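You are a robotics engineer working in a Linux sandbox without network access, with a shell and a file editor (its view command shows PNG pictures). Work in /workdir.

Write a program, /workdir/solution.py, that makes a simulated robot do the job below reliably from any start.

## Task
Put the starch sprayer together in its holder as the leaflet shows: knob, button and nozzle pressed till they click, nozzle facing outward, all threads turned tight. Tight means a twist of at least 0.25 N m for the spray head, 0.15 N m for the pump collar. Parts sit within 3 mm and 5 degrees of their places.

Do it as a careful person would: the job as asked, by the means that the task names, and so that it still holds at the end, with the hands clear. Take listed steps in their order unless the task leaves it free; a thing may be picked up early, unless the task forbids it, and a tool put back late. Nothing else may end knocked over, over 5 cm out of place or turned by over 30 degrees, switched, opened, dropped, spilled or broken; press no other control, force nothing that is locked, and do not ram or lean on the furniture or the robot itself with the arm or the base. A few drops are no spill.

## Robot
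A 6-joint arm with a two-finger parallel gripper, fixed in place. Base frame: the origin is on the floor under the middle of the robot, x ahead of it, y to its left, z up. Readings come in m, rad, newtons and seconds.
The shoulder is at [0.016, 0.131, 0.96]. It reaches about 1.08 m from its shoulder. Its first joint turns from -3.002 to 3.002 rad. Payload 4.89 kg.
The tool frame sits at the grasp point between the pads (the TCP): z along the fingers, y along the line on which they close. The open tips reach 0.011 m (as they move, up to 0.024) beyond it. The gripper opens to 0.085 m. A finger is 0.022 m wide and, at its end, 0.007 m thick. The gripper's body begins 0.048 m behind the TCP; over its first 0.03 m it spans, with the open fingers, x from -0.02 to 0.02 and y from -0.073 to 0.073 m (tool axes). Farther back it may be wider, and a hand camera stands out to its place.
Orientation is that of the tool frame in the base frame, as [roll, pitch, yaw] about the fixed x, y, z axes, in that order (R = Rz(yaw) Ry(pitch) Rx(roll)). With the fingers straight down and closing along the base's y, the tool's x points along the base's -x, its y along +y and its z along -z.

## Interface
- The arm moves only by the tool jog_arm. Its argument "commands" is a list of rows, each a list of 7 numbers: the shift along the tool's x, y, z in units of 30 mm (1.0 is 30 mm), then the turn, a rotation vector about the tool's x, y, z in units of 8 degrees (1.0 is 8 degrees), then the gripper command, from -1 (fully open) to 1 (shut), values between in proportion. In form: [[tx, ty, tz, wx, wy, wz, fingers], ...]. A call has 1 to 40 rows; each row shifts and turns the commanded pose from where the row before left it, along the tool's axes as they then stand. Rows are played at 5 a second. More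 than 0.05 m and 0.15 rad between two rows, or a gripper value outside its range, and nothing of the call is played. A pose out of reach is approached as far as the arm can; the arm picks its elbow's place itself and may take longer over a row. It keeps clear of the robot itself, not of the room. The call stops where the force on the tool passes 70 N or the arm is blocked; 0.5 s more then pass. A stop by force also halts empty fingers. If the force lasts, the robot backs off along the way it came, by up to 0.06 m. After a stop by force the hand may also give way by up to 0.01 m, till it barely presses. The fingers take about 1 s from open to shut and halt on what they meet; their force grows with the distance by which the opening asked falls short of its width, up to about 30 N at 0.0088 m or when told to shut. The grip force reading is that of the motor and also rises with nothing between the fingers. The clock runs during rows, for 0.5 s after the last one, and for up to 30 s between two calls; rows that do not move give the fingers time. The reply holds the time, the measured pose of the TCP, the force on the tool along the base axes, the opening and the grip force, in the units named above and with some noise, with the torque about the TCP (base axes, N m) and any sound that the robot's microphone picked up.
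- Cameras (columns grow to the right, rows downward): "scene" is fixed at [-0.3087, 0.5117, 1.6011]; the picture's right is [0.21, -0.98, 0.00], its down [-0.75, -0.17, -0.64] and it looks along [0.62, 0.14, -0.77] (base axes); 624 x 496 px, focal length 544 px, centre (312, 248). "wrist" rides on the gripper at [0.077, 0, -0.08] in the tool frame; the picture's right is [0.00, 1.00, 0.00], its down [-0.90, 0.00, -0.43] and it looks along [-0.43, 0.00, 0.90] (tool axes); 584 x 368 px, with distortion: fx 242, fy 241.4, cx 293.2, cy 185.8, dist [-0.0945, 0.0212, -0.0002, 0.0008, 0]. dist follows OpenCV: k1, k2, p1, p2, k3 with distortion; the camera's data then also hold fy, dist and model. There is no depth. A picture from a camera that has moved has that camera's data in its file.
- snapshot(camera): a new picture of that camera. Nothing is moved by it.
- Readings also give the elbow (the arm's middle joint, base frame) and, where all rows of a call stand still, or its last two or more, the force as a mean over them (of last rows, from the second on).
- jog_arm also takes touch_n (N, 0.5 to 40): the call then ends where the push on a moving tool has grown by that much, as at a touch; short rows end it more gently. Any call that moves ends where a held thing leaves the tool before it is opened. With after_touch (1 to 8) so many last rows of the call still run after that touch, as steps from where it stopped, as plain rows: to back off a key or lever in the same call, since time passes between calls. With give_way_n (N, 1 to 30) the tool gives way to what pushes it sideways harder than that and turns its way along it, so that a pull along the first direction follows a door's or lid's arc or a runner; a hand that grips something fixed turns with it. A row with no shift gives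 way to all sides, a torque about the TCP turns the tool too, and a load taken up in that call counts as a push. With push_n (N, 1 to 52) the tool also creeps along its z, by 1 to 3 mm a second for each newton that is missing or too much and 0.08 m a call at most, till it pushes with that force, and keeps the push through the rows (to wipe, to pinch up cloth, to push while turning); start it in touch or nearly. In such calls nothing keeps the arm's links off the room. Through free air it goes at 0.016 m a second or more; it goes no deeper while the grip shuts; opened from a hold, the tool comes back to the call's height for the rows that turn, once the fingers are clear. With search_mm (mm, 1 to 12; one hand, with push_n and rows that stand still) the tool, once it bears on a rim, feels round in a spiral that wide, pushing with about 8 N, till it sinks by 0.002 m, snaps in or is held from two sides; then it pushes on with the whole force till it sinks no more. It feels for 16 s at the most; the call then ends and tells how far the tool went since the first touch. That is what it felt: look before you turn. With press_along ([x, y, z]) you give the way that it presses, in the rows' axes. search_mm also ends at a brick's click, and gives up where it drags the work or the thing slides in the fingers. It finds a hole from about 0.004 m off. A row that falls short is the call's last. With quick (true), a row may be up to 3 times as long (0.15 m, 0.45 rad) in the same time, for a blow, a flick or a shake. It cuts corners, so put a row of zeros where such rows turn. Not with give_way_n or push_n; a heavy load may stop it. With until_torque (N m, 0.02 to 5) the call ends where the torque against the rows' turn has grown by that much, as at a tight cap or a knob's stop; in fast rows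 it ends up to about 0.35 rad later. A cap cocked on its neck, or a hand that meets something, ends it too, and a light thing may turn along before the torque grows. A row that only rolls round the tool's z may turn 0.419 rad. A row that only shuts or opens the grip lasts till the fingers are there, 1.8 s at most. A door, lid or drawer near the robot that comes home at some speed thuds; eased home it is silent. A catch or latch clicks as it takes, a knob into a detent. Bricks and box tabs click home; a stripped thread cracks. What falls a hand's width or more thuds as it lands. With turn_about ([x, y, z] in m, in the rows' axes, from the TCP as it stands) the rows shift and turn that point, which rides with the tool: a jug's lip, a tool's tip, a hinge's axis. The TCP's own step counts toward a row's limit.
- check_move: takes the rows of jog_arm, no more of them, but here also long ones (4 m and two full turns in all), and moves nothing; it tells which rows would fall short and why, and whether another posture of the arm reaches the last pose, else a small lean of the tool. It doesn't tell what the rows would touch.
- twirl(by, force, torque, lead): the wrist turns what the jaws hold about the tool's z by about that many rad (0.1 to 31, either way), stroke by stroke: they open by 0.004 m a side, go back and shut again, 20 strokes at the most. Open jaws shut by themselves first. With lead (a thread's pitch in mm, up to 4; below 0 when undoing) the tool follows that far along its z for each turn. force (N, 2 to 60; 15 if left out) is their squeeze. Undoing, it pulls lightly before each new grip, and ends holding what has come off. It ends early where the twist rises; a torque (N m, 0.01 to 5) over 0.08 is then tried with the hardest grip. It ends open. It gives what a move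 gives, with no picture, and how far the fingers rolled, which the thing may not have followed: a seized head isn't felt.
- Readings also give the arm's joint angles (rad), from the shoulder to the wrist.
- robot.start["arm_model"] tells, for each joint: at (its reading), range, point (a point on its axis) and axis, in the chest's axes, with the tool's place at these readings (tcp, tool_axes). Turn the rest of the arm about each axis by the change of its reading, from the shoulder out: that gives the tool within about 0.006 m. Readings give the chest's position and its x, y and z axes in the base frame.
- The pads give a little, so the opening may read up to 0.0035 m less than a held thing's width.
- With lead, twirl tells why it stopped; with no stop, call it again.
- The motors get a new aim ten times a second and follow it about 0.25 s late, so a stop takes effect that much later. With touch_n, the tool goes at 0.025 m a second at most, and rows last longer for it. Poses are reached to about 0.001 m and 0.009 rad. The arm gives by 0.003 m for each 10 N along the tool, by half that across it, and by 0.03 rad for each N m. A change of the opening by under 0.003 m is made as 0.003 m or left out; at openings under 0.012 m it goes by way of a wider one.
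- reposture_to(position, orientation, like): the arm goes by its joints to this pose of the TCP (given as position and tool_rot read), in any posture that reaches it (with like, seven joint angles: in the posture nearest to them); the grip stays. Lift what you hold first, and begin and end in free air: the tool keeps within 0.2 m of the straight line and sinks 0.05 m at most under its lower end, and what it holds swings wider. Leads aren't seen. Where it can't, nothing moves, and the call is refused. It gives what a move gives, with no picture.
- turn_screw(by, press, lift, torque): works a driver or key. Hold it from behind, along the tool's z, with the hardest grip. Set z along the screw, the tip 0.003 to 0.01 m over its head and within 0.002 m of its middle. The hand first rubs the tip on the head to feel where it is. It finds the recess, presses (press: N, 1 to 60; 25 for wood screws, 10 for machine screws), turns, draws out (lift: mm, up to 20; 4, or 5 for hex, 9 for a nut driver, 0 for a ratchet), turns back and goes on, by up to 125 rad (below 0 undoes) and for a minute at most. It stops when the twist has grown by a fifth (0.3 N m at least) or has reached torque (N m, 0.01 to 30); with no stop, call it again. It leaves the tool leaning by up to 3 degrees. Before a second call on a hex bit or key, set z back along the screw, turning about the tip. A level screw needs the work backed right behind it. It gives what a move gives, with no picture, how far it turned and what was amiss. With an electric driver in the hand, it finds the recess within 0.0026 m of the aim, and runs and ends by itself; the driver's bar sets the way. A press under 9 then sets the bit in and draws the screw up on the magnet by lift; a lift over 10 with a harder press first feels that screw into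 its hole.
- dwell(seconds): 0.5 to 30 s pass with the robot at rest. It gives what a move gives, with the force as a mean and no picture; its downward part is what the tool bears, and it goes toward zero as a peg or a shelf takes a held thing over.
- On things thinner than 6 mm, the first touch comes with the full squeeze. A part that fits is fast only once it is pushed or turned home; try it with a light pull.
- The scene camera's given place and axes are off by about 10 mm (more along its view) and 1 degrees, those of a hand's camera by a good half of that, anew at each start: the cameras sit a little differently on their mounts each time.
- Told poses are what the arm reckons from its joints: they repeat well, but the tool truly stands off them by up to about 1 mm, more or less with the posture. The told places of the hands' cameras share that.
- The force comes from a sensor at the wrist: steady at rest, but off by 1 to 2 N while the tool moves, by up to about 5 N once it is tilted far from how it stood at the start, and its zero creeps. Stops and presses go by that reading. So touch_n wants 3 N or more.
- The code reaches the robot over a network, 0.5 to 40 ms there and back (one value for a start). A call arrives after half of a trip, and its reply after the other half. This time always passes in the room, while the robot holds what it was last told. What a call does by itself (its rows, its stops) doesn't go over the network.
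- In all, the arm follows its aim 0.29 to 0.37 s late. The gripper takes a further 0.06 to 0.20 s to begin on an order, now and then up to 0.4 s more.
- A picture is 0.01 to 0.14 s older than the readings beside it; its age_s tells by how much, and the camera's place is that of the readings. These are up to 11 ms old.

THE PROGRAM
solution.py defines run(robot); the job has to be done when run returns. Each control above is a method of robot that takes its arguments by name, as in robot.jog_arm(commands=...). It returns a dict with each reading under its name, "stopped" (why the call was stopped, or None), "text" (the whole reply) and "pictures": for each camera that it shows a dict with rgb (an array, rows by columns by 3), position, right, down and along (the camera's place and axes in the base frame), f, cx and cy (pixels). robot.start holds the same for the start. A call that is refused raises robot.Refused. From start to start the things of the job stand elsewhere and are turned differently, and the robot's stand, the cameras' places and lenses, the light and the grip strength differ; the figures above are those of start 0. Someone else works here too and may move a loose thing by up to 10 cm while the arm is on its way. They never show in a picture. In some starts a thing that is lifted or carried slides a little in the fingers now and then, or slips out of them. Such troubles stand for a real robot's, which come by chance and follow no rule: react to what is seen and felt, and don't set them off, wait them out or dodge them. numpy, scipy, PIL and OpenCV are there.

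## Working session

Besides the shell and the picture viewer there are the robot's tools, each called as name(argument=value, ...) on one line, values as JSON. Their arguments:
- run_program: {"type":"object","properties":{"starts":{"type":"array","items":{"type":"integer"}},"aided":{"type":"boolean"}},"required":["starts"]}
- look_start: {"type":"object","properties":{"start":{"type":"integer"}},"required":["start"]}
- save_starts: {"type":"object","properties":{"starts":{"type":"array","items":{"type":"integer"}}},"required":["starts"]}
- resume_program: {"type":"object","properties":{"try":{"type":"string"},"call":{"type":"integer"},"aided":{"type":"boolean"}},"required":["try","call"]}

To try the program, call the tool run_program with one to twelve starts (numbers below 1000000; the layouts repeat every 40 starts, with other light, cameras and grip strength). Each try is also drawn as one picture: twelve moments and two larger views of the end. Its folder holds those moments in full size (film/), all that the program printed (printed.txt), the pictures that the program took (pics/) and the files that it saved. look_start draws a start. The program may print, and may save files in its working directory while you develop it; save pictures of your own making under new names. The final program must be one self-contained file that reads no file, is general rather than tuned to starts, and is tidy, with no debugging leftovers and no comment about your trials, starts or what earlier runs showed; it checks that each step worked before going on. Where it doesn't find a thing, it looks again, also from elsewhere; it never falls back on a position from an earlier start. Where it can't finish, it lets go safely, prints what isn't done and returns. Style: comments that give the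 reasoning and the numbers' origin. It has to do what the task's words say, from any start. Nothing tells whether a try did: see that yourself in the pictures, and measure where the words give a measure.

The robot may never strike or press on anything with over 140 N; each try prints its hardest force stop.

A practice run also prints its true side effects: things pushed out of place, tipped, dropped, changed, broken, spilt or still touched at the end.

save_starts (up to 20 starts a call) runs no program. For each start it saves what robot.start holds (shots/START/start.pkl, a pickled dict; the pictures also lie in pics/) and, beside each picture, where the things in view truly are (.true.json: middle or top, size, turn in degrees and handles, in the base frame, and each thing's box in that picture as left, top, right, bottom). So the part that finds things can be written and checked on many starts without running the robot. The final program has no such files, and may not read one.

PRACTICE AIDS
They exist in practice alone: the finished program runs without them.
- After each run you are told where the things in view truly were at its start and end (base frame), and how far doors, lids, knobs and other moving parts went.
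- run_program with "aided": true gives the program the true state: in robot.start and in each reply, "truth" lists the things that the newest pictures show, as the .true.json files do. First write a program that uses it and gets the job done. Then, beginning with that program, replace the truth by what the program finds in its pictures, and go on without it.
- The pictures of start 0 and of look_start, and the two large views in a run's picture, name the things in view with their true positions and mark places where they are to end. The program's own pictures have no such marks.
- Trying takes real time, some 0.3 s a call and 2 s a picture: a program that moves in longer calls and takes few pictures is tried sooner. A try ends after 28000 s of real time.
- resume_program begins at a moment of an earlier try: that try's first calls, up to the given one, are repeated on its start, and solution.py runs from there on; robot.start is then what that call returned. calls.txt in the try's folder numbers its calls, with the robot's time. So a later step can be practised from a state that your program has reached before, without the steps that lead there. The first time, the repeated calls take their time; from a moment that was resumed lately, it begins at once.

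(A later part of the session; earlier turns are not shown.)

```bash
cd /workdir && sed -n 330,470p src/80*; cat src/30*
```

```text
            self.arm.jaws(58)
            self.back_off()
        return False

    def aim_nozzle(self, by):
        """Turns the nozzle on its peg, with the pads on either side of its spout."""
        arm, T = self.arm, self.places[NOZZLE]
        self.aims += 1
        if self.around(NOZZLE, turns=heading(T) + np.array([0, np.pi])):
            arm.jaws(NOZZLE.holds[0].width - SQUEEZE)
            arm.play(arm.tool @ about("z", -np.linspace(0, by, 12)[1:]), until_torque=0.3)
            self.places[NOZZLE] = T @ about("z", by)
        arm.jaws(NOZZLE.holds[0].width + 12)
        self.back_off()

    def misfit(self, step):
        """How far the part is from its seat: sideways at the mouth, upward, its lean and its turn."""
        T, home = self.places[step.part], seat(step, self.places)
        mouth = UP[None] * min(step.depth, step.part.high[2])
        off = (carry(T, mouth) - carry(home, mouth))[0]
        return length(off[:2]), off[2], lean(T), wrap(heading(T) - heading(home))

    def advance(self, step):
        """Looks at the step's part and does the next thing that it needs. True once it is fitted."""
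        part, home = step.part, seat(step, self.places)
        self.inspect(part)
        aside, high, tilt, turn = self.misfit(step)
        if part is RING and aside < 7 and abs(high) < 11 and tilt < 20 * DEG:
            return self.seat_ring(step)
        # The pictures are good to about 2 mm and 5 degrees here. That is enough, since a part is either home or
        # held up 6 mm or more; only a click or a twist has to be heard or felt.
        if aside < 4 and -4 < high < step.loose + 3 and tilt < 15 * DEG:
            borne = max(self.presses, default=0) >= FIRM  # what bears that without a click has clicked before
            if high < 3.5 and (part in self.fast or (borne or not (step.clicks or step.pitch)) and tilt < 7 * DEG):
                # Of the 5 degrees allowed, 1.5 go to the pictures' error; one more is kept in hand if it can be.
                if part is not NOZZLE or abs(turn) < (2.5 if self.aims < 2 else 3.5) * DEG:
                    self.places[part] = raised(self.places[part], -high)
                    return True
                self.aim_nozzle(-turn)
                return False
            # After two presses in vain a part is set anew, but only one that is sure to be loose: the bottle is
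            # light and stands free, so it would come along with one that has begun to hold.
            if step.pitch:
                self.screw(step)
                return False
            if len(self.presses) < 2 or part in self.fast or high < step.rests - 2:
                self.press(step)
                return False
        elif part in self.fast and length(carry(self.places[part] - home, part.middle[None])[0]) < 15:
            self.places[part] = home
            raise Trouble(f"the {part.name} is fast but looks askew")
        self.presses = []
        self.fast.discard(part)
        T = self.places[part] = squared(part, self.places[part])
        if self.misses >= 3:  # it lies awkwardly, and may lie better after a nudge
            self.misses = 0
            self.draw_out(part)
            return False
        lifted = not self.sunk(step, T)
        grasp = choose_grasp(self.arm, part, T, seat_goals(step, self.places), self.things(part), self.failed, lifted)
        if grasp:
            self.likeliest[part].append(raised(home, step.rests))
            self.pick(part, grasp, lifted)
            self.insert(step)
        else:
            self.restage(part)
        return False

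    def empty_hand(self):
        """Puts a held part on a free spot of the bench, as near upright as it can be brought."""
        if self.held:
            for tip in (0, 90 * DEG, 180 * DEG, lean(DOWN @ self.grip)):  # the last is just as it hangs
                goals = bench_goals(self.held, tip, self.things(), self.random)
                if placing(self.arm, self.grip, self.width, goals, self.things()):
                    break
            self.put_down(goals)

    def recover(self, part):
        """After trouble: empties the hand and sees where everything is now. A lost part's own search does that."""
        self.empty_hand()
        if part in self.places:
            self.take_stock([])

    def fit_part(self, step):
        """Works at a step till it is done. That takes two or three rounds; 24 leave room for several mishaps."""
        troubled, searches, self.presses = False, 0, []
        for _ in range(24):
            try:
                if troubled:
                    self.recover(step.part)
                    troubled = False
                if step.part is HEAD and (HEAD not in self.places or length(self.places[HEAD][:2, 3]) > 10):
                    self.make_room()  # while the head is not yet on the bottle
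                if self.advance(step):
                    self.done.append(step.part)
                    print(f"the {step.part.name} is fitted")
                    return
            except Exception as trouble:  # a refused call or a fit that breaks down calls for a new look, too
                print(trouble)
                troubled = True
                searches += isinstance(trouble, Lost)
                if searches == 2 or self.arm.knocks > 3:  # to go on would do more harm than good
                    break
        raise Trouble(f"the {step.part.name} could not be fitted")

    def assemble(self):
        self.find_the_bench()
        self.calibrate()
        self.take_stock(PARTS, upright=True)
        self.track_bottle(self.look_closely(RIM.edges(HERE, UP * 500, 10)[0], 2, BOTTLE))
        for step in STEPS:
            self.fit_part(step)

    def finish(self):
        """Leaves the hand empty and clear."""
        try:
            self.empty_hand()
        except Trouble as trouble:
            print(trouble)
        if self.held:  # with no way to a free spot, it is lowered till it rests on whatever is under it
            self.arm.shift(-self.arm.tool[2, 3] * UP, step=3, touch_n=4)
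            self.let_go(self.width + 10)
        self.visit(HOME)


def run(robot):
    job = Job(robot)
    for stage in (job.assemble, job.finish):
        try:
            stage()
        except Exception as trouble:  # whatever went wrong, the hand is still to be cleared and the state told
            print(trouble)
    missing = [part.name for part in PARTS if part not in job.done]
    print("not done: " + ", ".join(missing) if missing else "the sprayer is put together")


# ---------------------------------------------------------------- the arm

# Link lengths and joint ranges as robot.start["arm_model"] gives them, without its idle third joint.
SHOULDER = np.array([60.0, 0.0, 960.0])
UPPER, FORE, SIDE, WRIST_SIDE, WRIST, REACH = 425, 392, 134, 127, 100, 242
RANGES = np.array([[-2.967, 2.967], [-1.658, 1.955], [0.035, 2.862], [-1.152, 4.765], [0, np.pi], [-3.054, 3.054]])
# From the robot's description.
STIFFNESS = 2.0  # N for each mm that a press is ordered beyond the touch: the arm gives 0.3 mm a newton, the joints 0.2
WIDEST = 85.0  # the jaws' full opening
SQUEEZE = 9.0  # asked this much under a thing's width, the jaws give their full force
LENS_AT = np.array([77.0, 0.0, -80.0])  # the hand camera in the tool frame
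ROW_SHIFT, ROW_TURN, MOST_ROWS = 30.0, 8 * DEG, 40  # jog_arm's units, and the rows that one call takes
FAST_SHIFT, FAST_TURN = 40.0, 0.13  # a row's length in free air, safely under the 50 mm and 0.15 rad allowed
OUT_OF_REACH = -99.0  # stands for the clearance of a pose that the arm can't take


def solve_joints(T):
    """Joint angles for tool poses in the base frame, in the posture that the arm starts in (elbow up, wrist
    outward). Also tells which poses are well within reach, and gives balls that cover the arm's links."""
    x, z = T[..., :3, 0], T[..., :3, 2]
    hub = T[..., :3, 3] - REACH * z
    out = hub - SHOULDER
    across = SIDE / np.hypot(out[..., 0], out[..., 1])
    base = np.arctan2(out[..., 1], out[..., 0]) - np.arcsin(across.clip(max=1))
    ahead = np.stack([np.cos(base), np.sin(base), base * 0], -1)
    left = np.cross(UP, ahead)
    neck = unit(np.cross(z, left))
    knuckle = hub - WRIST * neck
    wrist = knuckle - WRIST_SIDE * left
    far, high = dot(wrist - SHOULDER, ahead), wrist[..., 2] - SHOULDER[2]
    bend = np.arccos(np.clip((far ** 2 + high ** 2 - UPPER ** 2 - FORE ** 2) / (2 * UPPER * FORE), -1, 1))
    lift = np.arctan2(far, high) - np.arctan2(FORE * np.sin(bend), UPPER + FORE * np.cos(bend))
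    pitch = np.arctan2(-neck[..., 2], dot(neck, ahead))
    joints = np.stack([base, lift, bend, lift + bend - pitch, np.arccos(np.clip(dot(z, left), -1, 1)),
                       np.arctan2(dot(np.cross(x, neck), z), -dot(neck, x))], -1)
    spare = np.array([0.1, 0.1, 0.3, 0.1, 0.35, 0.03])  # more where a straight elbow or wrist would lock the arm
    off_axis = across < 0.7  # a wrist near the first joint's axis would swing that joint about
    fine = off_axis & np.all((joints > RANGES[:, 0] + spare) & (joints < RANGES[:, 1] - spare), -1)
    elbow = SHOULDER + UPPER * (np.sin(lift)[..., None] * ahead + np.cos(lift)[..., None] * UP)
    # The balls' radii are those of the housings, as the scene camera shows them; the wrist's meets the bench at 68 mm.
    balls = [(wrist - 5 * left, 72), (wrist + 45 * left, 70), (elbow + 0.8 * (wrist - elbow), 55),
             (knuckle - 20 * neck, 58), (hub, 52), (hub - 25 * z, 50), (hub + 50 * z, 46),
             (elbow, 72), (elbow + SIDE * left, 72)]
    balls += [(elbow + share * (wrist - elbow), 55) for share in (0.2, 0.4, 0.6)]
    centres, radii = np.stack([b for b, _ in balls], -2), np.array([r for _, r in balls], float)
    # The robot keeps clear of itself as it moves, but not as it opens its jaws. With the fifth joint beyond 2 rad,
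    # the open hand can get at the wrist and the forearm.
    folded, (hand, sizes) = fine & (joints[..., 4] > 2), hand_balls(WIDEST)
    apart = length(carry(T[folded], hand)[:, :, None] - centres[folded][:, None, :3]) - sizes[:, None] - radii[:3]
    fine = np.array(fine)
    fine[folded] = apart.min((1, 2)) > 12
    return joints, fine, centres, radii


def tool_turn(joints):
    """The tool's orientation in the base frame at these joint angles."""
    base, lift, bend, wrist, swing, roll = np.moveaxis(joints, -1, 0)
    return (about("z", base) @ about("y", lift + bend - wrist) @ about("x", np.pi / 2 - swing)
            @ about("y", np.pi) @ about("z", roll))


def tip_reach(opening):
    """How far the fingertips stand beyond the TCP. They swing on 57.5 mm links, from the stated 11 mm to 24 mm."""
    return -33 + np.sqrt(57.5 ** 2 - (opening / 2 - 5.5) ** 2)


def hand_balls(opening):
    """Balls (centres in the tool frame, radii) that cover the gripper at this opening, with its camera and the block
    on its other side, as the scene camera shows them."""
    pad, tip = opening / 2, tip_reach(opening)
    finger = [(x, pad + y, tip, 0) for x in (-11, 0, 11) for y in (0, 7)]
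    finger += [(x, pad + 3.7, tip - z, 3.8) for x in (-7.5, 0, 7.5) for z in (3.8, 10, 17, 25, 33)]
    links = [((pad + 10, tip - 33), (pad + 25.5, tip - 51), (-7.5, 7.5), 6.5, 4),
             ((pad + 25.5, tip - 51), (60, -80), (-6.5, 6.5), 8, 4),
             ((pad + 7.5, tip - 44.5), (13, -77.5), (-14, 0, 14), 6, 4)]
    for start, end, sides, radius, count in links:
        finger += [(x, y, z, radius) for x in sides for y, z in np.linspace(start, end, count)]
    body = [(0, y, -76, 22) for y in (-24, 0, 24)] + [(0, y, z, 39) for y in (-7, 7) for z in (-108, -135)]
    camera = [(81, 0, -92, 25), (66, 0, -112, 15), (52, 0, -128, 15)]
    block = [(x, y, z, 7) for x in (-48, -36) for y in (-12, 0, 12) for z in (-88, -102, -116)] + [(-40, 0, -138, 10)]
    balls = np.vstack([finger, np.multiply(finger, (1, -1, 1, 1)), body, camera, block])
    return balls[:, :3], balls[:, 3]


class Arm:
    """The robot's controls in millimetres and in the bench frame."""

    def __init__(self, robot):
        self.robot = robot
        self.bench = np.eye(4)  # the bench frame's pose in the base frame, once it is found
        self.fingers = -1.0  # the gripper command that every row repeats
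        self.clicks = 0  # how many have been heard
        self.knocks = 0  # how often it has run into something that is not in the model
        self.note(robot.start)

    def note(self, reply):
        """Keeps the readings of a reply."""
        self.told = pose(1000 * np.array(reply["position"]), Rotation.from_euler("xyz", reply["tool_rot"]).as_rotvec())
        self.opening = 1000 * reply["opening"]
        self.force = np.array(reply.get("mean force", reply["wrist_force"])) @ self.bench[:3, :3]
        self.stopped = reply["stopped"] or ""
        self.clicks += "snap" in str(reply.get("heard"))

    @property
    def tool(self):
        return inverse(self.bench) @ self.told

    def joints(self, T):
        return solve_joints(self.bench @ T)[0]

    def gap(self, T, opening, things, load=()):
        """Clearance of arm, hand and held points (tool frame) at each tool pose."""
        _, fine, links, link_radii = solve_joints(self.bench @ T)
        centres, radii = hand_balls(opening)
        low = centres[:, 2] > -30  # the fingers come near most things, the rest seldom
        gaps = [clearance(carry(inverse(self.bench), links[fine]), link_radii, things)]
        gaps += [clearance(carry(T[fine], centres[some]), radii[some], things) for some in (low, ~low)]
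        if len(load):
            gaps.append(clearance(carry(T[fine], load), 0, things))
        least = np.full(fine.shape, OUT_OF_REACH)
        least[fine] = np.min(gaps, 0)
        return least

    def between(self, a, b, step, turn):
        """Poses on the straight line from a to b. The tool turns as the joints would, which takes the wrist
        the way round that its range allows."""
        start, end = self.joints(a), self.joints(b)
        turns = tool_turn(np.linspace(start, end, 11))
        count = int(max(length((b - a)[:3, 3]) / step, 10 * angle_between(turns[1:], turns[:-1]).max() / turn)) + 1
        poses = inverse(self.bench) @ tool_turn(np.linspace(start, end, count + 1))
        poses[:, :3, 3] = np.linspace(a[:3, 3], b[:3, 3], count + 1)
        return poses[1:]

    def play(self, poses, **options):
        """Takes the tool through these poses, one row each. True if nothing stopped it."""
        steps = inverse(np.concatenate([self.tool[None], poses[:-1]])) @ poses
        turns = Rotation.from_matrix(steps[:, :3, :3]).as_rotvec()
        rows = np.column_stack([steps[:, :3, 3] / ROW_SHIFT, turns / ROW_TURN, np.full(len(steps), self.fingers)])
        for first in range(0, len(rows), MOST_ROWS):
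            self.note(self.robot.jog_arm(commands=rows[first:first + MOST_ROWS].tolist(), **options))
            if "blocked" in self.stopped or "limit" in self.stopped:  # whatever the move was for, it ends here
                self.knocks += 1
                raise Trouble(f"the arm stopped: {self.stopped}")
            if self.stopped:
                return False
        return True

    def line(self, goal, step, **options):
        return self.play(self.between(self.tool, goal, step, FAST_TURN), **options)

    def shift(self, by, step=FAST_SHIFT, rest=0, **options):
        """Moves without turning; `rest` rows at the end give a steady force reading."""
        count = int(np.ceil(length(np.asarray(by, float)) / step - 1e-6))
        share = np.append(np.arange(1, count + 1) / max(count, 1), np.ones(rest))
        return self.play(pose(np.outer(share, by)) @ self.tool, **options)

    def jaws(self, opening):
        self.fingers = float(np.clip(1 - 2 * opening / WIDEST, -1, 1))
        self.note(self.robot.jog_arm(commands=[[0.0] * 6 + [self.fingers]]))

    def feel(self, radius):
        """Bears down lightly and feels round in a spiral till what is held sinks in."""
        self.shift((0, 0, 0), rest=3, push_n=5, search_mm=radius, press_along=(-self.tool[2, :3]).tolist())

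    def twirl(self, **options):
        self.note(self.robot.twirl(**options))
        self.fingers = float(np.clip(1 - 2 * self.opening / WIDEST, -1, 1))
```

```bash
cd /workdir && cat src/20*
```

```text
# ---------------------------------------------------------------- what stands on the bench
# Sizes and hues are measured from hand camera pictures, by laying the models' edges over views from several sides.

TABLE = 740.0  # the bench top over the floor; refined from the pictures

FIXTURE = Shape(
    Box((-58, -58, 0), (58, 58, 6)), Box((-51, -51, 0), (51, 51, 31.5)),  # the holder
    Box((-180, -60, 67.4), (-120, 160, 75)), Box((-180, -60, 0), (-120, 160, 20)),  # the rack's top and base
    Box((-180, -60, 0), (-120, -52, 68)), Box((-180, 152, 0), (-120, 160, 68)),  # and its ends
    Box((80, -115, 0), (140, -55, 4)),  # the ring's stand
    Box((96, -111, 0), (102, -59, 13)), Box((118, -111, 0), (124, -59, 13)),  # and its rails
    Box((-76, -116, 0), (-44, -84, 11.7)))  # a small block
RACK_HOLES = (Bore(-150, 120, 75, 16), Bore(-150, 50, 75, 24), Bore(-150, -25, 75, 33.2))
LANDMARKS = Shape(  # the fixture's cleanest edges
    Box((-51, -51, 31.5), (51, 51, 31.5)), Box((-179.8, -59.9, 67.4), (-120, 159.6, 75)), *RACK_HOLES,
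    Box((-76, -116, 11.7), (-44, -84, 11.7)))
BOTTLE = Shape(Box((-35, -35, 6), (35, 35, 88)),
               Lathe([(17, 80), (40, 80), (24, 100), (24, 121), (20.7, 121), (20.7, 112), (17, 112)]))
RIM = Shape(Bore(0, 0, 121, 47.8), Bore(0, 0, 121, 40.8))  # the top of the bottle's neck
SHEET = Shape(Box((-210, 6.4, -1), (210, 306, 0), about("x", 60 * DEG)))  # the leaflet's face, A3 and leaning back
LEAFLET = Shape(Box((-210, -60, -200), (210, 306, 0), about("x", 60 * DEG)))  # the sheet and the room behind it
ROOM = Shape(Box((-1500, -410, -40), (300, 500, 0)),  # the bench top
             Box((297, -1500, -700), (400, 600, 1500)), Box((-1500, 400, 0), (300, 500, 1500)),  # the walls
             Box((-900, 120, 0), (-255, 225, 58)),  # another job's board, and its chart
             Box((-900, 0, -30), (-240, 400, 0), pose((0, 228, 0), (60 * DEG, 0, 0))))
BOUNDS = Shape(*ROOM.solids[1:], Box((-1500, -900, 0), (300, -400, 200)))  # of where a part may lie, with the edge


@dataclass
class Hold:
    """Where the pads can take a part: across its axis at this height, the tips best reaching `bite` further.
    A part's first hold is for when it stands upright; the others are for when it has fallen."""
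    height: float
    width: float
    bite: float = 5
    shift: float = 0  # of the grip's middle from the axis


class Part(Shape):
    """A part in its own axes: the origin under its axis, z up as it is fitted, x along a spout."""

    def __init__(self, name, solids, holds, colour, stands=0):
        super().__init__(*solids)
        self.name, self.holds = name, holds
        self.colour = colour  # "black", "grey", or the middle and the width of its hue in degrees
        self.stands = stands  # its height on the stand that is made for it
        self.round = len(solids) == 1
        self.flesh = self.filling(40)  # points at which to sample its colour
        self.skin = self.edges(HERE, np.array([0, 1e4, 0]), 5)[0]  # points that must keep clear of other things


SIDEWAYS = about("y", 90 * DEG)  # lays a turned body along x
TUBE = Part("dip tube",
            [Lathe([(0, 0), (11.8, 0), (11.8, 10), (3.7, 10), (3.7, 41.3), (15.6, 46.8), (15.6, 100.6), (20, 100.6),
                    (20, 103), (12.6, 103), (12.6, 50), (0, 50)])],
            [Hold(102, 40), Hold(70, 31.2, 8), Hold(26, 7.4), Hold(5, 23.6)], colour=(135, 20))
# Squeezed across, the ring would go oval, so it is taken by its wall. The flat inner pad bridges its curve.
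RING = Part("sealing ring",
            [Lathe([(14.8, 0), (18.5, 0), (20, 1.5), (20, 4.5), (18.5, 6), (14.8, 6), (13.4, 4.5), (13.4, 1.5)])],
            [Hold(4.8, 12.3, 3, shift=14.2)], colour=(9, 6), stands=13)
HEAD = Part("spray head",
            [Lathe([(24.5, 0), (27.8, 0), (27.8, 21.3), (15.9, 30.2), (15.9, 50), (12.9, 50), (12.9, 18), (24.5, 18)]),
             Box((-73.4, -10.9, 16), (-24, 10.9, 25.8)), Box((-72, -9, 4), (-40, 9, 16)),  # the handle
             Bore(-50, 0, 25.8, 8.2),  # the button's hole
             Lathe([(0, 24), (5.6, 24), (5.6, 50), (0, 50)], pose((0, 0, 20.2)) @ SIDEWAYS),  # the pipe and its peg
             Lathe([(0, 13.5), (7.7, 13.5), (7.7, 30), (3.6, 30), (3.6, 39.5), (0, 39.5)], pose((55, 0, 0)))],
            [Hold(41, 31.8, 8), Hold(11, 55.6, 8)], colour=(219, 15))
BARREL = Part("pump barrel",
              [Lathe([(0, 0), (10.3, 0), (11.2, 1.2), (11.2, 88), (14.9, 88), (14.9, 91), (9.2, 91), (9.2, 6),
                      (0, 6)])],
              [Hold(90, 29.8), Hold(62, 22.4, 8), Hold(38, 22.4, 8), Hold(14, 22.4, 8)], colour="grey")
PLUNGER = Part("pump plunger",
               [Lathe([(0, 0), (8, 0), (8, 10), (4.5, 10), (4.5, 67.3), (7.8, 67.3), (7.8, 69.3), (4.5, 69.3),
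                       (4.5, 106.2), (3.5, 108.2), (0, 108.2)])],
               [Hold(101, 8.9, 8), Hold(88, 8.9), Hold(50, 8.9), Hold(28, 8.9), Hold(5, 16)], colour="grey", stands=6)
COLLAR = Part("pump collar",
              [Lathe([(16.1, 0), (19.6, 0), (19.6, 18.3), (4.9, 18.3), (4.9, 15.1), (16.1, 15.1)])],
              [Hold(13, 39.6, 8), Hold(6, 39.6)], colour="black")
KNOB = Part("pump knob",
            [Lathe([(5.1, 0), (14.6, 0), (18.1, 6.3), (18.1, 14.3), (13.9, 21), (0, 21), (0, 10), (5.1, 10)])],
            [Hold(10.3, 36.2)], colour=(46, 6))
BUTTON = Part("thumb button",
              [Lathe([(0, 0), (2.5, 0), (3.7, 2), (3.7, 8.1), (8.7, 8.1), (8.7, 17.3), (7.5, 18.7), (0, 18.7)])],
              [Hold(15, 17.4), Hold(11.5, 17.4)], colour=(3, 7))
NOZZLE = Part("spray nozzle",
              [Lathe([(4.2, 0), (9.25, 0), (9.25, 18.4), (8, 21), (0, 21), (0, 10), (4.2, 10)]),
               Lathe([(0, 7), (5, 7), (5, 15), (2.9, 19.1), (0, 19.1)], pose((0, 0, 15.3)) @ SIDEWAYS)],
              [Hold(14, 18.5, 8), Hold(3.5, 18.5)], colour=(22, 4))


@dataclass
class Step:
    """A step of the leaflet. Heights are those of the part's foot."""
    part: Part
    onto: Shape
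    mouth: tuple  # the middle of the rim or the tip that the part meets first, in the axes of `onto`
    depth: float  # how far under the mouth it ends
    rests: float = 0  # how far over its end it comes to rest by itself
    loose: float = 0  # up to this far over its end it is guided well enough to be let go
    pitch: float = 0  # of its thread, if it has one
    torque: float = 0  # N m to tighten it with
    clicks: bool = False

    @property
    def perches(self):
        """Whether it is tight from its mouth on, so that unpressed it only sits on top and may lean or fall."""
        return self.rests > self.loose


# The leaflet's order. The torques are 1.6 times the 0.25 and 0.15 N m asked for, since the wrist's reading is noisy.
STEPS = (Step(TUBE, BOTTLE, (0, 0, 121), 110, loose=26),
         Step(RING, BOTTLE, (0, 0, 121), 7, loose=6.5),
         Step(HEAD, BOTTLE, (0, 0, 121), 19, rests=8, loose=8, pitch=4, torque=0.4),
         Step(BARREL, HEAD, (0, 0, 50), 88, loose=26),
         Step(PLUNGER, BARREL, (0, 0, 91), 85, loose=20),
         Step(COLLAR, PLUNGER, (0, 0, 108), 38, rests=6, loose=10, pitch=3, torque=0.24),
         Step(KNOB, PLUNGER, (0, 0, 108), 10, rests=1, loose=3, clicks=True),
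         Step(BUTTON, HEAD, (-50, 0, 25.8), 7.8, rests=1, loose=3, clicks=True),
         Step(NOZZLE, HEAD, (55, 0, 39.5), 9.5, rests=10, loose=3, clicks=True))
PARTS = tuple(step.part for step in STEPS)
```

```bash
cd /workdir && cat src/60*
```

```text
# ---------------------------------------------------------------- looking and moving about

def standing(x, y, z, towards, tilt=0):
    """Tool pose with the fingers down and the camera towards that bearing; a positive tilt lowers the camera."""
    return pose((x, y, z), towards * DEG * UP) @ DOWN @ about("y", -tilt * DEG)


# Together the high views show every corner of the bench past the rack and the bottle. The low ones, with their
# slant, pin the camera's mount down.
HIGH_VIEWS = [standing(*v) for v in ((0, -170, 250, -90), (-40, 40, 250, -90), (110, 100, 230, 0, -18),
                                     (120, -90, 240, -20, -5), (-150, -60, 240, -170, 10), (-110, 110, 250, 160, -10))]
LOW_VIEWS = [standing(*v) for v in ((-50, -30, 165, -150, -25), (0, 30, 175, -90, 25), (10, -40, 170, -60, -25))]
HOME = standing(-40, -20, 280, -90)  # the fingertips 80 mm over the finished sprayer
OVER_ALL = 125  # clears the tallest loose part (114 mm), wherever it may stand
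PLAUSIBLE = 0.2  # for edge support times colour support; clutter seldom gets nearly half of both right


class Cell:
    """What is known of the bench, and the ways to look at it and move over it."""

    def __init__(self, robot):
        self.robot, self.arm = robot, Arm(robot)
        self.mount, self.gain = HERE, 1.0  # the hand camera's true seat, and its white balance
        # Till the leaflet is found, the arm keeps off the whole back of the bench.
        self.places = {FIXTURE: HERE, BOTTLE: HERE, ROOM: HERE, LEAFLET: pose((20, 170, 0))}
        self.done = []  # the parts that are fitted
        self.unsure = set()  # parts that may lie any way up
        # Where to look first for a part: where it was taken from or was going, and for the plunger in the rack.
        self.likeliest = {part: [] for part in PARTS}
        self.likeliest[PLUNGER] = [stood(hole.at, PLUNGER.stands) for hole in RACK_HOLES]
        self.refuted = {part: [] for part in PARTS}  # places that a closer look did not bear out
        self.views = []  # since anything last changed on the bench
        self.held, self.grip, self.width = None, HERE, 0.0  # the part in the hand, its pose there, the opening on it
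        self.random = np.random.default_rng(0)

    def things(self, *but):
        return [(shape, T) for shape, T in self.places.items() if shape not in but]

    def loose(self):
        return [part for part in PARTS if part not in self.done and part is not self.held]

    # -- moving

    @property
    def pace(self):
        """Millimetres a row in free air; a load goes gently, so as not to be flung if it comes loose."""
        return 25.0 if self.held else FAST_SHIFT

    def route(self, goal):
        """Stops on a clear way to the goal: straight up, across, and straight down. Empty if there is none."""
        arm, start, things = self.arm, self.arm.tool, self.things()
        load = carry(self.grip, self.held.skin) if self.held else np.zeros((0, 3))
        reach = np.vstack([hand_balls(arm.opening)[0], load])
        hang = max(T[2, 3] - carry(T, reach)[:, 2].min() for T in (start, goal))
        ends = arm.gap(np.array([start, goal]), arm.opening, things, load)
        if ends[1] == OUT_OF_REACH:
            return []
        least = min(4, *ends) - 1  # 3 mm covers the models' error, unless an end of the way is tighter than that

        # A loose part may have been moved, so the hand stays over the tallest. The lower a load is carried, the
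        # less it bounces if it falls; the plunger stays in its rack till it is its turn.
        floor = 22 + max((p.high[2] for p in self.loose() if p is not PLUNGER), default=0) if self.held else OVER_ALL

        def cost(stops):
            """One for each 10 mm, and more where a load is high or the way passes within 15 mm of something."""
            poses = np.concatenate([arm.between(a, b, 10, 0.08) for a, b in zip([start] + stops, stops)])
            gaps = arm.gap(poses, arm.opening, things, load)
            rise = (poses[:, 2, 3] - hang - floor).clip(min=0) / 30 * bool(self.held)
            return np.sum(1 + rise + (15 - gaps).clip(min=0) ** 2 / 10) + 1e6 * (gaps.min() < least)

        def plain():
            for height in hang + np.array([floor, floor + 45, 160, 205, 255]):
                a, b = (raised(T, max(0, height - T[2, 3])) for T in (start, goal))
                across = pose(b[:3, 3] - a[:3, 3])
                yield from ([a, *via, b, goal] for via in ([], [across @ a], [inverse(across) @ b], [HOME]))
                if self.held and height < hang + 160 and a[2, 3] < goal[2, 3] - 20:
                    yield from staying_low(a)

        def staying_low(a):  # round the bottle if need be, and rising only near the goal
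            for short, bearing in zip(*grid((70, 100, 130), np.arange(0, 360, 45) * DEG)):
                near = pose(short * about("z", bearing)[:3, 0]) @ goal
                low = raised(near, a[2, 3] - near[2, 3])
                half = (a + low)[:3, 3] / 2 * (1, 1, 0)
                wide = pose(unit(half) * max(length(half), 190) - low[:3, 3] * (1, 1, 0)) @ low
                yield from ([a, *via, low, near, goal] for via in ([], [wide]))

        def roundabout():  # near the end of its reach the arm can rise only by drawing in
            inward = unit(carry(inverse(arm.bench), SHOULDER[None])[0] * (1, 1, 0))
            for k in range(80):
                a, b = (pose(self.random.choice([0, 40, 90]) * inward + self.random.uniform(0, 180) * UP) @ T
                        for T in (start, goal))
                via = standing(*self.random.uniform((-200, -300, OVER_ALL + hang, -180, -40), (150, 80, 380, 180, 40)))
                yield [a, via, b, goal]

        for ways in (plain, roundabout):
            options = list(ways())
            costs = [cost(stops) for stops in options]
            if min(costs) < 1e6:
                return options[np.argmin(costs)]
        return []

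    def slipped(self):
        """Raises if the jaws have closed in on where the held part was."""
        if self.held and self.arm.opening < self.width - 0.5 * SQUEEZE:
            part, self.held = self.held, None
            self.lose(part)
            self.arm.note(self.robot.dwell(seconds=3))  # till it has stopped rolling
            self.views = []
            raise Trouble(f"the {part.name} left the fingers")

    def move(self, goal, step=FAST_SHIFT, **options):
        """Straight to the goal. False if a touch that was asked for ended the move."""
        guard = {"touch_n": 15} if self.arm.knocks else {}  # three times what the force reading may drift
        for _ in range(4):
            arrived = self.arm.line(goal, step, **{**guard, **options})
            if "held thing" in self.arm.stopped:  # it may only have slid: see whether the jaws close in
                self.arm.shift((0, 0, 0), rest=4)
                self.slipped()
                continue
            self.slipped()
            if arrived or "touch_n" in options:
                return arrived
            self.arm.knocks += 1
            break
        raise Trouble(f"the arm stopped: {self.arm.stopped}")

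    def visit(self, goal):
        """Goes to the goal by a clear way. False if there is none."""
        stops = self.route(goal)
        for stop in stops:
            if length((stop - self.arm.tool)[:3, 3]) <= 2 and angle_between(stop, self.arm.tool) <= 1.5 * DEG:
                continue  # it is there already, as nearly as the arm reaches a pose
            if stop is goal:
                self.descend(stop)
            else:
                self.move(stop, self.pace)
        return bool(stops)

    def descend(self, goal):
        """Straight to the goal. It goes slowly and ready to stop at a touch from where the hand passes near
        something, and wherever it sinks with a load or down among the loose parts."""
        start = self.arm.tool
        poses = self.arm.between(start, goal, 5, 0.08)
        safe = self.arm.gap(poses, self.arm.opening, self.things()) > 12
        if goal[2, 3] < start[2, 3] - 10:
            safe &= (poses[:, 2, 3] - tip_reach(self.arm.opening) > OVER_ALL) & (self.held is None)
        quick = np.cumprod(safe).sum()
        if quick:
            self.move(poses[quick - 1], self.pace)
        if quick < len(poses) and not self.move(goal, 5, touch_n=10):
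            self.move(start, 10)
            raise Trouble("the hand touched something on its way down")

    def travel(self, goal):
        if not self.visit(goal):
            raise Trouble("no clear way for the arm")

    # -- looking

    def open_wide(self):
        """Opens the jaws out of the camera's way. The hand first leaves a place that is too tight for that."""
        if any(self.arm.gap(self.arm.tool[None], opening, self.things()) < 1 for opening in (WIDEST / 2, WIDEST)):
            self.travel(HOME)
        self.arm.jaws(WIDEST)

    def picture(self):
        self.arm.shift((0, 0, 0), rest=1)  # a picture may be 0.14 s older than the pose told with it
        return self.robot.snapshot(camera="wrist")["pictures"]["wrist"], self.arm.told, self.arm.opening

    def view(self, picture, told, opening):
        back = inverse(self.arm.bench)
        return View(picture, back @ camera_pose(picture) @ self.mount, back @ told, opening, self.gain)

    def look(self):
        return self.view(*self.picture())

    def keep(self, views):
        self.views = (self.views + views)[-18:]  # each takes up to 9 MB

    def tour(self, poses, margin):
        """Pictures from those of the poses that the arm can take."""
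        roomy = self.arm.gap(np.array(poses), self.arm.opening, self.things()) > margin
        return [self.picture() for T, fine in zip(poses, roomy) if fine and self.visit(T)]

    def anywhere(self, count):
        """Further places to look from, spread over the bench."""
        low, high = (-330, -300, 150, -180, -30), (200, 130, 280, 180, 40)
        return [standing(*self.random.uniform(low, high)) for _ in range(count)]

    def look_closely(self, points, count, *but):
        """Views of the points from near by, past everything else and from well different sides."""
        arm, centre = self.arm, (points.min(0) + points.max(0)) / 2
        self.open_wide()
        spots = np.array([(25, 0, 40), (35, 65, 40), (35, -65, 40), (15, 0, 80), (25, 90, 80), (25, -90, 80),
                          (10, 0, 140), (10, 110, 160), (10, -110, 160)])  # in the tool frame, clear of the fingers
        turns = np.array([standing(0, 0, 0, towards, tilt) for towards in range(0, 360, 20) for tilt in (-25, 0, 25)])
        poses = (pose(centre) @ turns[:, None] @ pose(-spots)).reshape(-1, 4, 4)
        for opening, margin in ((WIDEST, 12), (WIDEST / 2, 5), (0, 5)):  # the jaws may be shut from there
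            poses = poses[arm.gap(poses, opening, self.things()) > margin]
        eyes = carry(poses, LENS_AT[None])[:, 0]
        points = self.random.choice(points, 12)
        hidden = np.any([shape.hides(T, np.tile(points, (len(eyes), 1)), np.repeat(eyes, 12, 0))
                         for shape, T in self.things(*but)], 0).reshape(-1, 12).mean(1)
        size = np.ptp(points, axis=0).max()
        # From 125 mm a pixel is half a millimetre. Views 55 degrees apart tell depth about as well as width.
        cost = 8 * hidden + np.abs(length(eyes - centre) - max(125, 1.4 * size)) / 50
        views = []
        while len(views) < count and cost.min(initial=np.inf) < np.inf:
            k = np.argmin(cost + 0.4 * np.abs(arm.joints(poses) - arm.joints(arm.tool)).sum(1))
            cost[k] = np.inf
            if self.visit(poses[k]):
                views.append(self.look())
                apart = np.arccos(np.clip(unit(eyes - centre) @ unit(eyes[k] - centre), -1, 1))
                cost += 6 * ramp(apart, 55 * DEG, 0)
        if not views:
            raise Trouble("no place to look from")
        self.keep(views)
        return views

    # -- the bench

    def find_the_bench(self):
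        """Places the bench frame by the scene camera, and then more nearly by the hand camera."""
        arm, picture = self.arm, self.robot.start["pictures"]["scene"]
        for _ in range(4):
            support, bench = find_bench(View(picture, camera_pose(picture)), 1100, 180, TABLE)
            if support > 0.5:  # clutter can mimic up to 0.4 of the edges
                break
            # The arm may be in the way. Towards its own stand and upward it meets nothing.
            out = arm.told[:3, 3] * (1, 1, 0)
            arm.shift(40 * UP - unit(out) * np.clip(length(out) - 380, 0, 120) + 70 * np.cross(UP, unit(out)))
            picture = self.robot.snapshot(camera="scene")["pictures"]["scene"]
        else:
            raise Trouble("the holder is not in view")
        arm.bench = bench
        # The scene camera may be 70 mm out, so the hand turns only once it is well away from the wall.
        arm.shift(HOME[:3, 3] - arm.tool[:3, 3])
        arm.jaws(WIDEST)
        for T in (HOME, along("y", -60) @ HOME, along("x", -60) @ HOME):
            self.move(T)
            support, bench = find_bench(self.look(), 120, 10, 0)
            if support > 0.45:
                arm.bench = arm.bench @ bench
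                return
        raise Trouble("the holder is not where the scene camera showed it")

    def calibrate(self):
        """Finds the hand camera's seat and the bench frame to about 0.5 mm, the light's cast and the leaflet."""
        pictures = self.tour(HIGH_VIEWS, 20)
        for more in (LOW_VIEWS, self.anywhere(6), self.anywhere(6)):
            self.mount = calibrate([picture for picture, _, _ in pictures])
            for again in (False, True):  # the first fit makes it safe to go lower for more pictures
                views = [self.view(*p) for p in pictures]
                T = find_nearby(LANDMARKS, views, *[np.arange(-24, 25, 3.0)] * 2, np.arange(-3, 3.1, 1.5), 12)
                T, seat = fit_mount(LANDMARKS, T, views, [(BOTTLE, T)], (5, 4, 3, 2, 1.5, 1, 0.7, 0.7))
                support = edge_support(LANDMARKS, T, views, [(BOTTLE, T)])[0]
                self.mount, self.arm.bench = self.mount @ seat, self.arm.bench @ stood(T, T[2, 3])
                if not again:
                    pictures += self.tour(more, 12)
            if support > 0.6:  # most edges then lie within a pixel of the model's
                break
        else:
            raise Trouble("the hand camera's pictures do not agree")
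        self.gain = white_balance(views[:6])
        self.views = [self.view(*p) for p in pictures]
        self.places[LEAFLET] = find_leaflet(self.views, self.things(LEAFLET, ROOM))

    # -- the parts

    def quality(self, part, T, views):
        """Edge support times colour support. Grey says nothing on a grey table, so there the edges count twice."""
        things = self.things(part)
        edges = edge_support(part, T, views, things)[0]
        return edges * (edges if part.colour == "grey" else colour_support(part, T, views, things))

    def can_rest(self, part, T):
        """A part neither floats nor sinks into things, except into the holes that are made for it."""
        if lean(T) < 20 * DEG and any(length((T - other)[:2, 3]) < 15 for other in self.likeliest[part]):
            return True
        return abs(clearance(carry(T, part.skin), 0, self.things(part))) < 5

    def best_of(self, part, guesses, views):
        """The best of the fits from these guesses: its quality and its pose. One that accounts for more edges, like
        a cap seen from its open side, counts for more, and upright gets the benefit of doubt."""
        def merit(found):
            quality, T = found
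            count = edge_support(part, T, views, self.things(part))[1]
            return quality * count ** 0.25 * (1.1 if lean(T) < 10 * DEG else 1)

        fits = [self.settled(part, T, views) for T in guesses]
        return max(((self.quality(part, T, views) * self.can_rest(part, T), T) for T in fits), key=merit)

    def settled(self, part, T, views):
        """The pose fitted to the views. If that stands on the bench or on the part's stand, it does so exactly."""
        things = self.things(part)
        if len(views) > 1:
            T = fit(part, T, views, things, (3, 3, 3, 8, 8, 8))
        if part is RING and lean(T) > 90 * DEG:  # it is the same either way up
            T = T @ pose(2 * RING.middle) @ DOWN
        for height in {0, part.stands}:
            if lean(T) < 9 * DEG and abs(T[2, 3] - height) < 2.5:
                return fit(part, stood(T, height), views, things, (3, 3, 0.01, 0.01, 0.01, 8), (3, 2, 1.5, 1, 1, 0.7))
        return T if len(views) > 1 else fit(part, T, views, things, (1, 1, 0.3, 1, 1, 2))

    def search(self, part, upright):
        """Looks for the part in the views so far, first where it is likeliest, and notes a plausible place."""
        # One that has fallen may lie on the bench, the holder, the rack or the sprayer.
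        heights = [part.stands + 0.8 * part.high[2]] if upright else [5, 13, 25, 40, 82, 95, 125, 160]
        things = self.things(part)

        def judged(guesses):
            quality, T = self.best_of(part, guesses, self.views)
            middle = carry(T, part.middle[None])[0]
            return quality * 0.6 ** sum(length(middle - other) < 20 for other in self.refuted[part]), T

        found = [judged([T]) for T in self.likeliest[part]]
        for spot in likely_spots(part, self.views, things, heights, 8 if part.colour in ("black", "grey") else 3):
            if any(quality > 2 * PLAUSIBLE for quality, _ in found):
                break
            guess = pose_at(part, spot, self.views, things, "upright" if upright else "any way")
            found.append(judged(other_ways(part, guess, self.views, not upright)))
        quality, T = best(found)
        if quality > (1.2 if upright else 0.6) * PLAUSIBLE:  # a closer look follows on any find
            self.places[part] = T

    def take_stock(self, needed, upright=False):
        """Checks all loose parts from above and looks for those that have gone; for the needed ones, again and
        again from other places. With `upright`, they are first sought standing as they were laid out."""
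        for attempt in range(4):
            if attempt or len(self.views) < 5:
                self.open_wide()
                self.keep([self.view(*p) for p in self.tour(self.anywhere(6) if attempt else HIGH_VIEWS, 12)])
            for part in self.loose():
                if part in self.places and self.gone(part, self.views):
                    self.lose(part)
            # The plainest parts first: once known, they no longer mislead the search for the others.
            for standing_only in (True, False) if upright else (False,):
                for part in (TUBE, HEAD, KNOB, RING, COLLAR, NOZZLE, BUTTON, BARREL, PLUNGER):
                    if part in self.loose() and part not in self.places:
                        self.search(part, standing_only)
            if all(part in self.places for part in needed):
                return

    def lose(self, part):
        """Forgets where the part is, and which way up."""
        self.places.pop(part, None)
        self.unsure.add(part)

    def gone(self, part, views):
        """Whether the views show the part's place well, but not the part."""
        T, things = self.places[part], self.things(part)
        views = [v for v in views if v.sees(carry(T, part.flesh), things).mean() > 0.5]
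        return bool(views) and self.quality(part, self.settled(part, T, views), views) < 0.7 * PLAUSIBLE

    def track_bottle(self, views):
        """The bottle has play in its holder. Follows it, with what is fitted, by its rim or by the head."""
        anchor, shape = (HEAD, HEAD) if HEAD in self.done else (BOTTLE, RIM)
        was = self.places[anchor]
        T = fit(shape, was, views, self.things(anchor), (2, 2, 1, 0.3, 0.3, 3 * (anchor is HEAD) + 0.01))
        for thing in [BOTTLE] + self.done:
            self.places[thing] = T @ inverse(was) @ self.places[thing]

    def inspect(self, part):
        """Measures the part's pose from close by; raises if it is not there."""
        if part not in self.places:
            self.take_stock([part])
            if part not in self.places:
                raise Lost(f"the {part.name} is nowhere to be seen")
        T = self.places[part]
        points = carry(T, part.skin)
        on_bottle = points[:, 2].max() > 110 and np.hypot(*T[:2, 3]) < 80  # up at its neck, within the head's span
        if on_bottle:
            points = points[points[:, 2] > points[:, 2].max() - 25]  # the rest may be sunk in it
        views = self.look_closely(points, 3 if part in self.unsure else 2, part)
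        if on_bottle:
            self.track_bottle(views)
        unsure = part in self.unsure
        quality, T = self.best_of(part, other_ways(part, T, views, unsure), views)
        quality *= 1 if unsure else 1.5  # just as it was expected, less evidence will do
        if unsure or quality < 2 * PLAUSIBLE:
            guesses = [T] if unsure else []
            for posture in ("any way", "lying"):  # a half hidden part has many fair fits; on its side is the likeliest
                other = pose_at(part, points.mean(0), views, self.things(part), posture)
                guesses += other_ways(part, other, views, True)
            found = self.best_of(part, guesses, views)
            quality, T = found if unsure else best([(quality, T), found])
        if quality < PLAUSIBLE * (0.7 if part.colour == "grey" else 1):  # grey on grey shows fewer of its edges
            self.refuted[part].append(carry(self.places[part], part.middle[None])[0])
            self.views = views  # the older ones may show it where it no longer is
            self.lose(part)
            raise Trouble(f"the {part.name} is not where it was thought to be")
        self.places[part] = T
        self.unsure.discard(part)
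```

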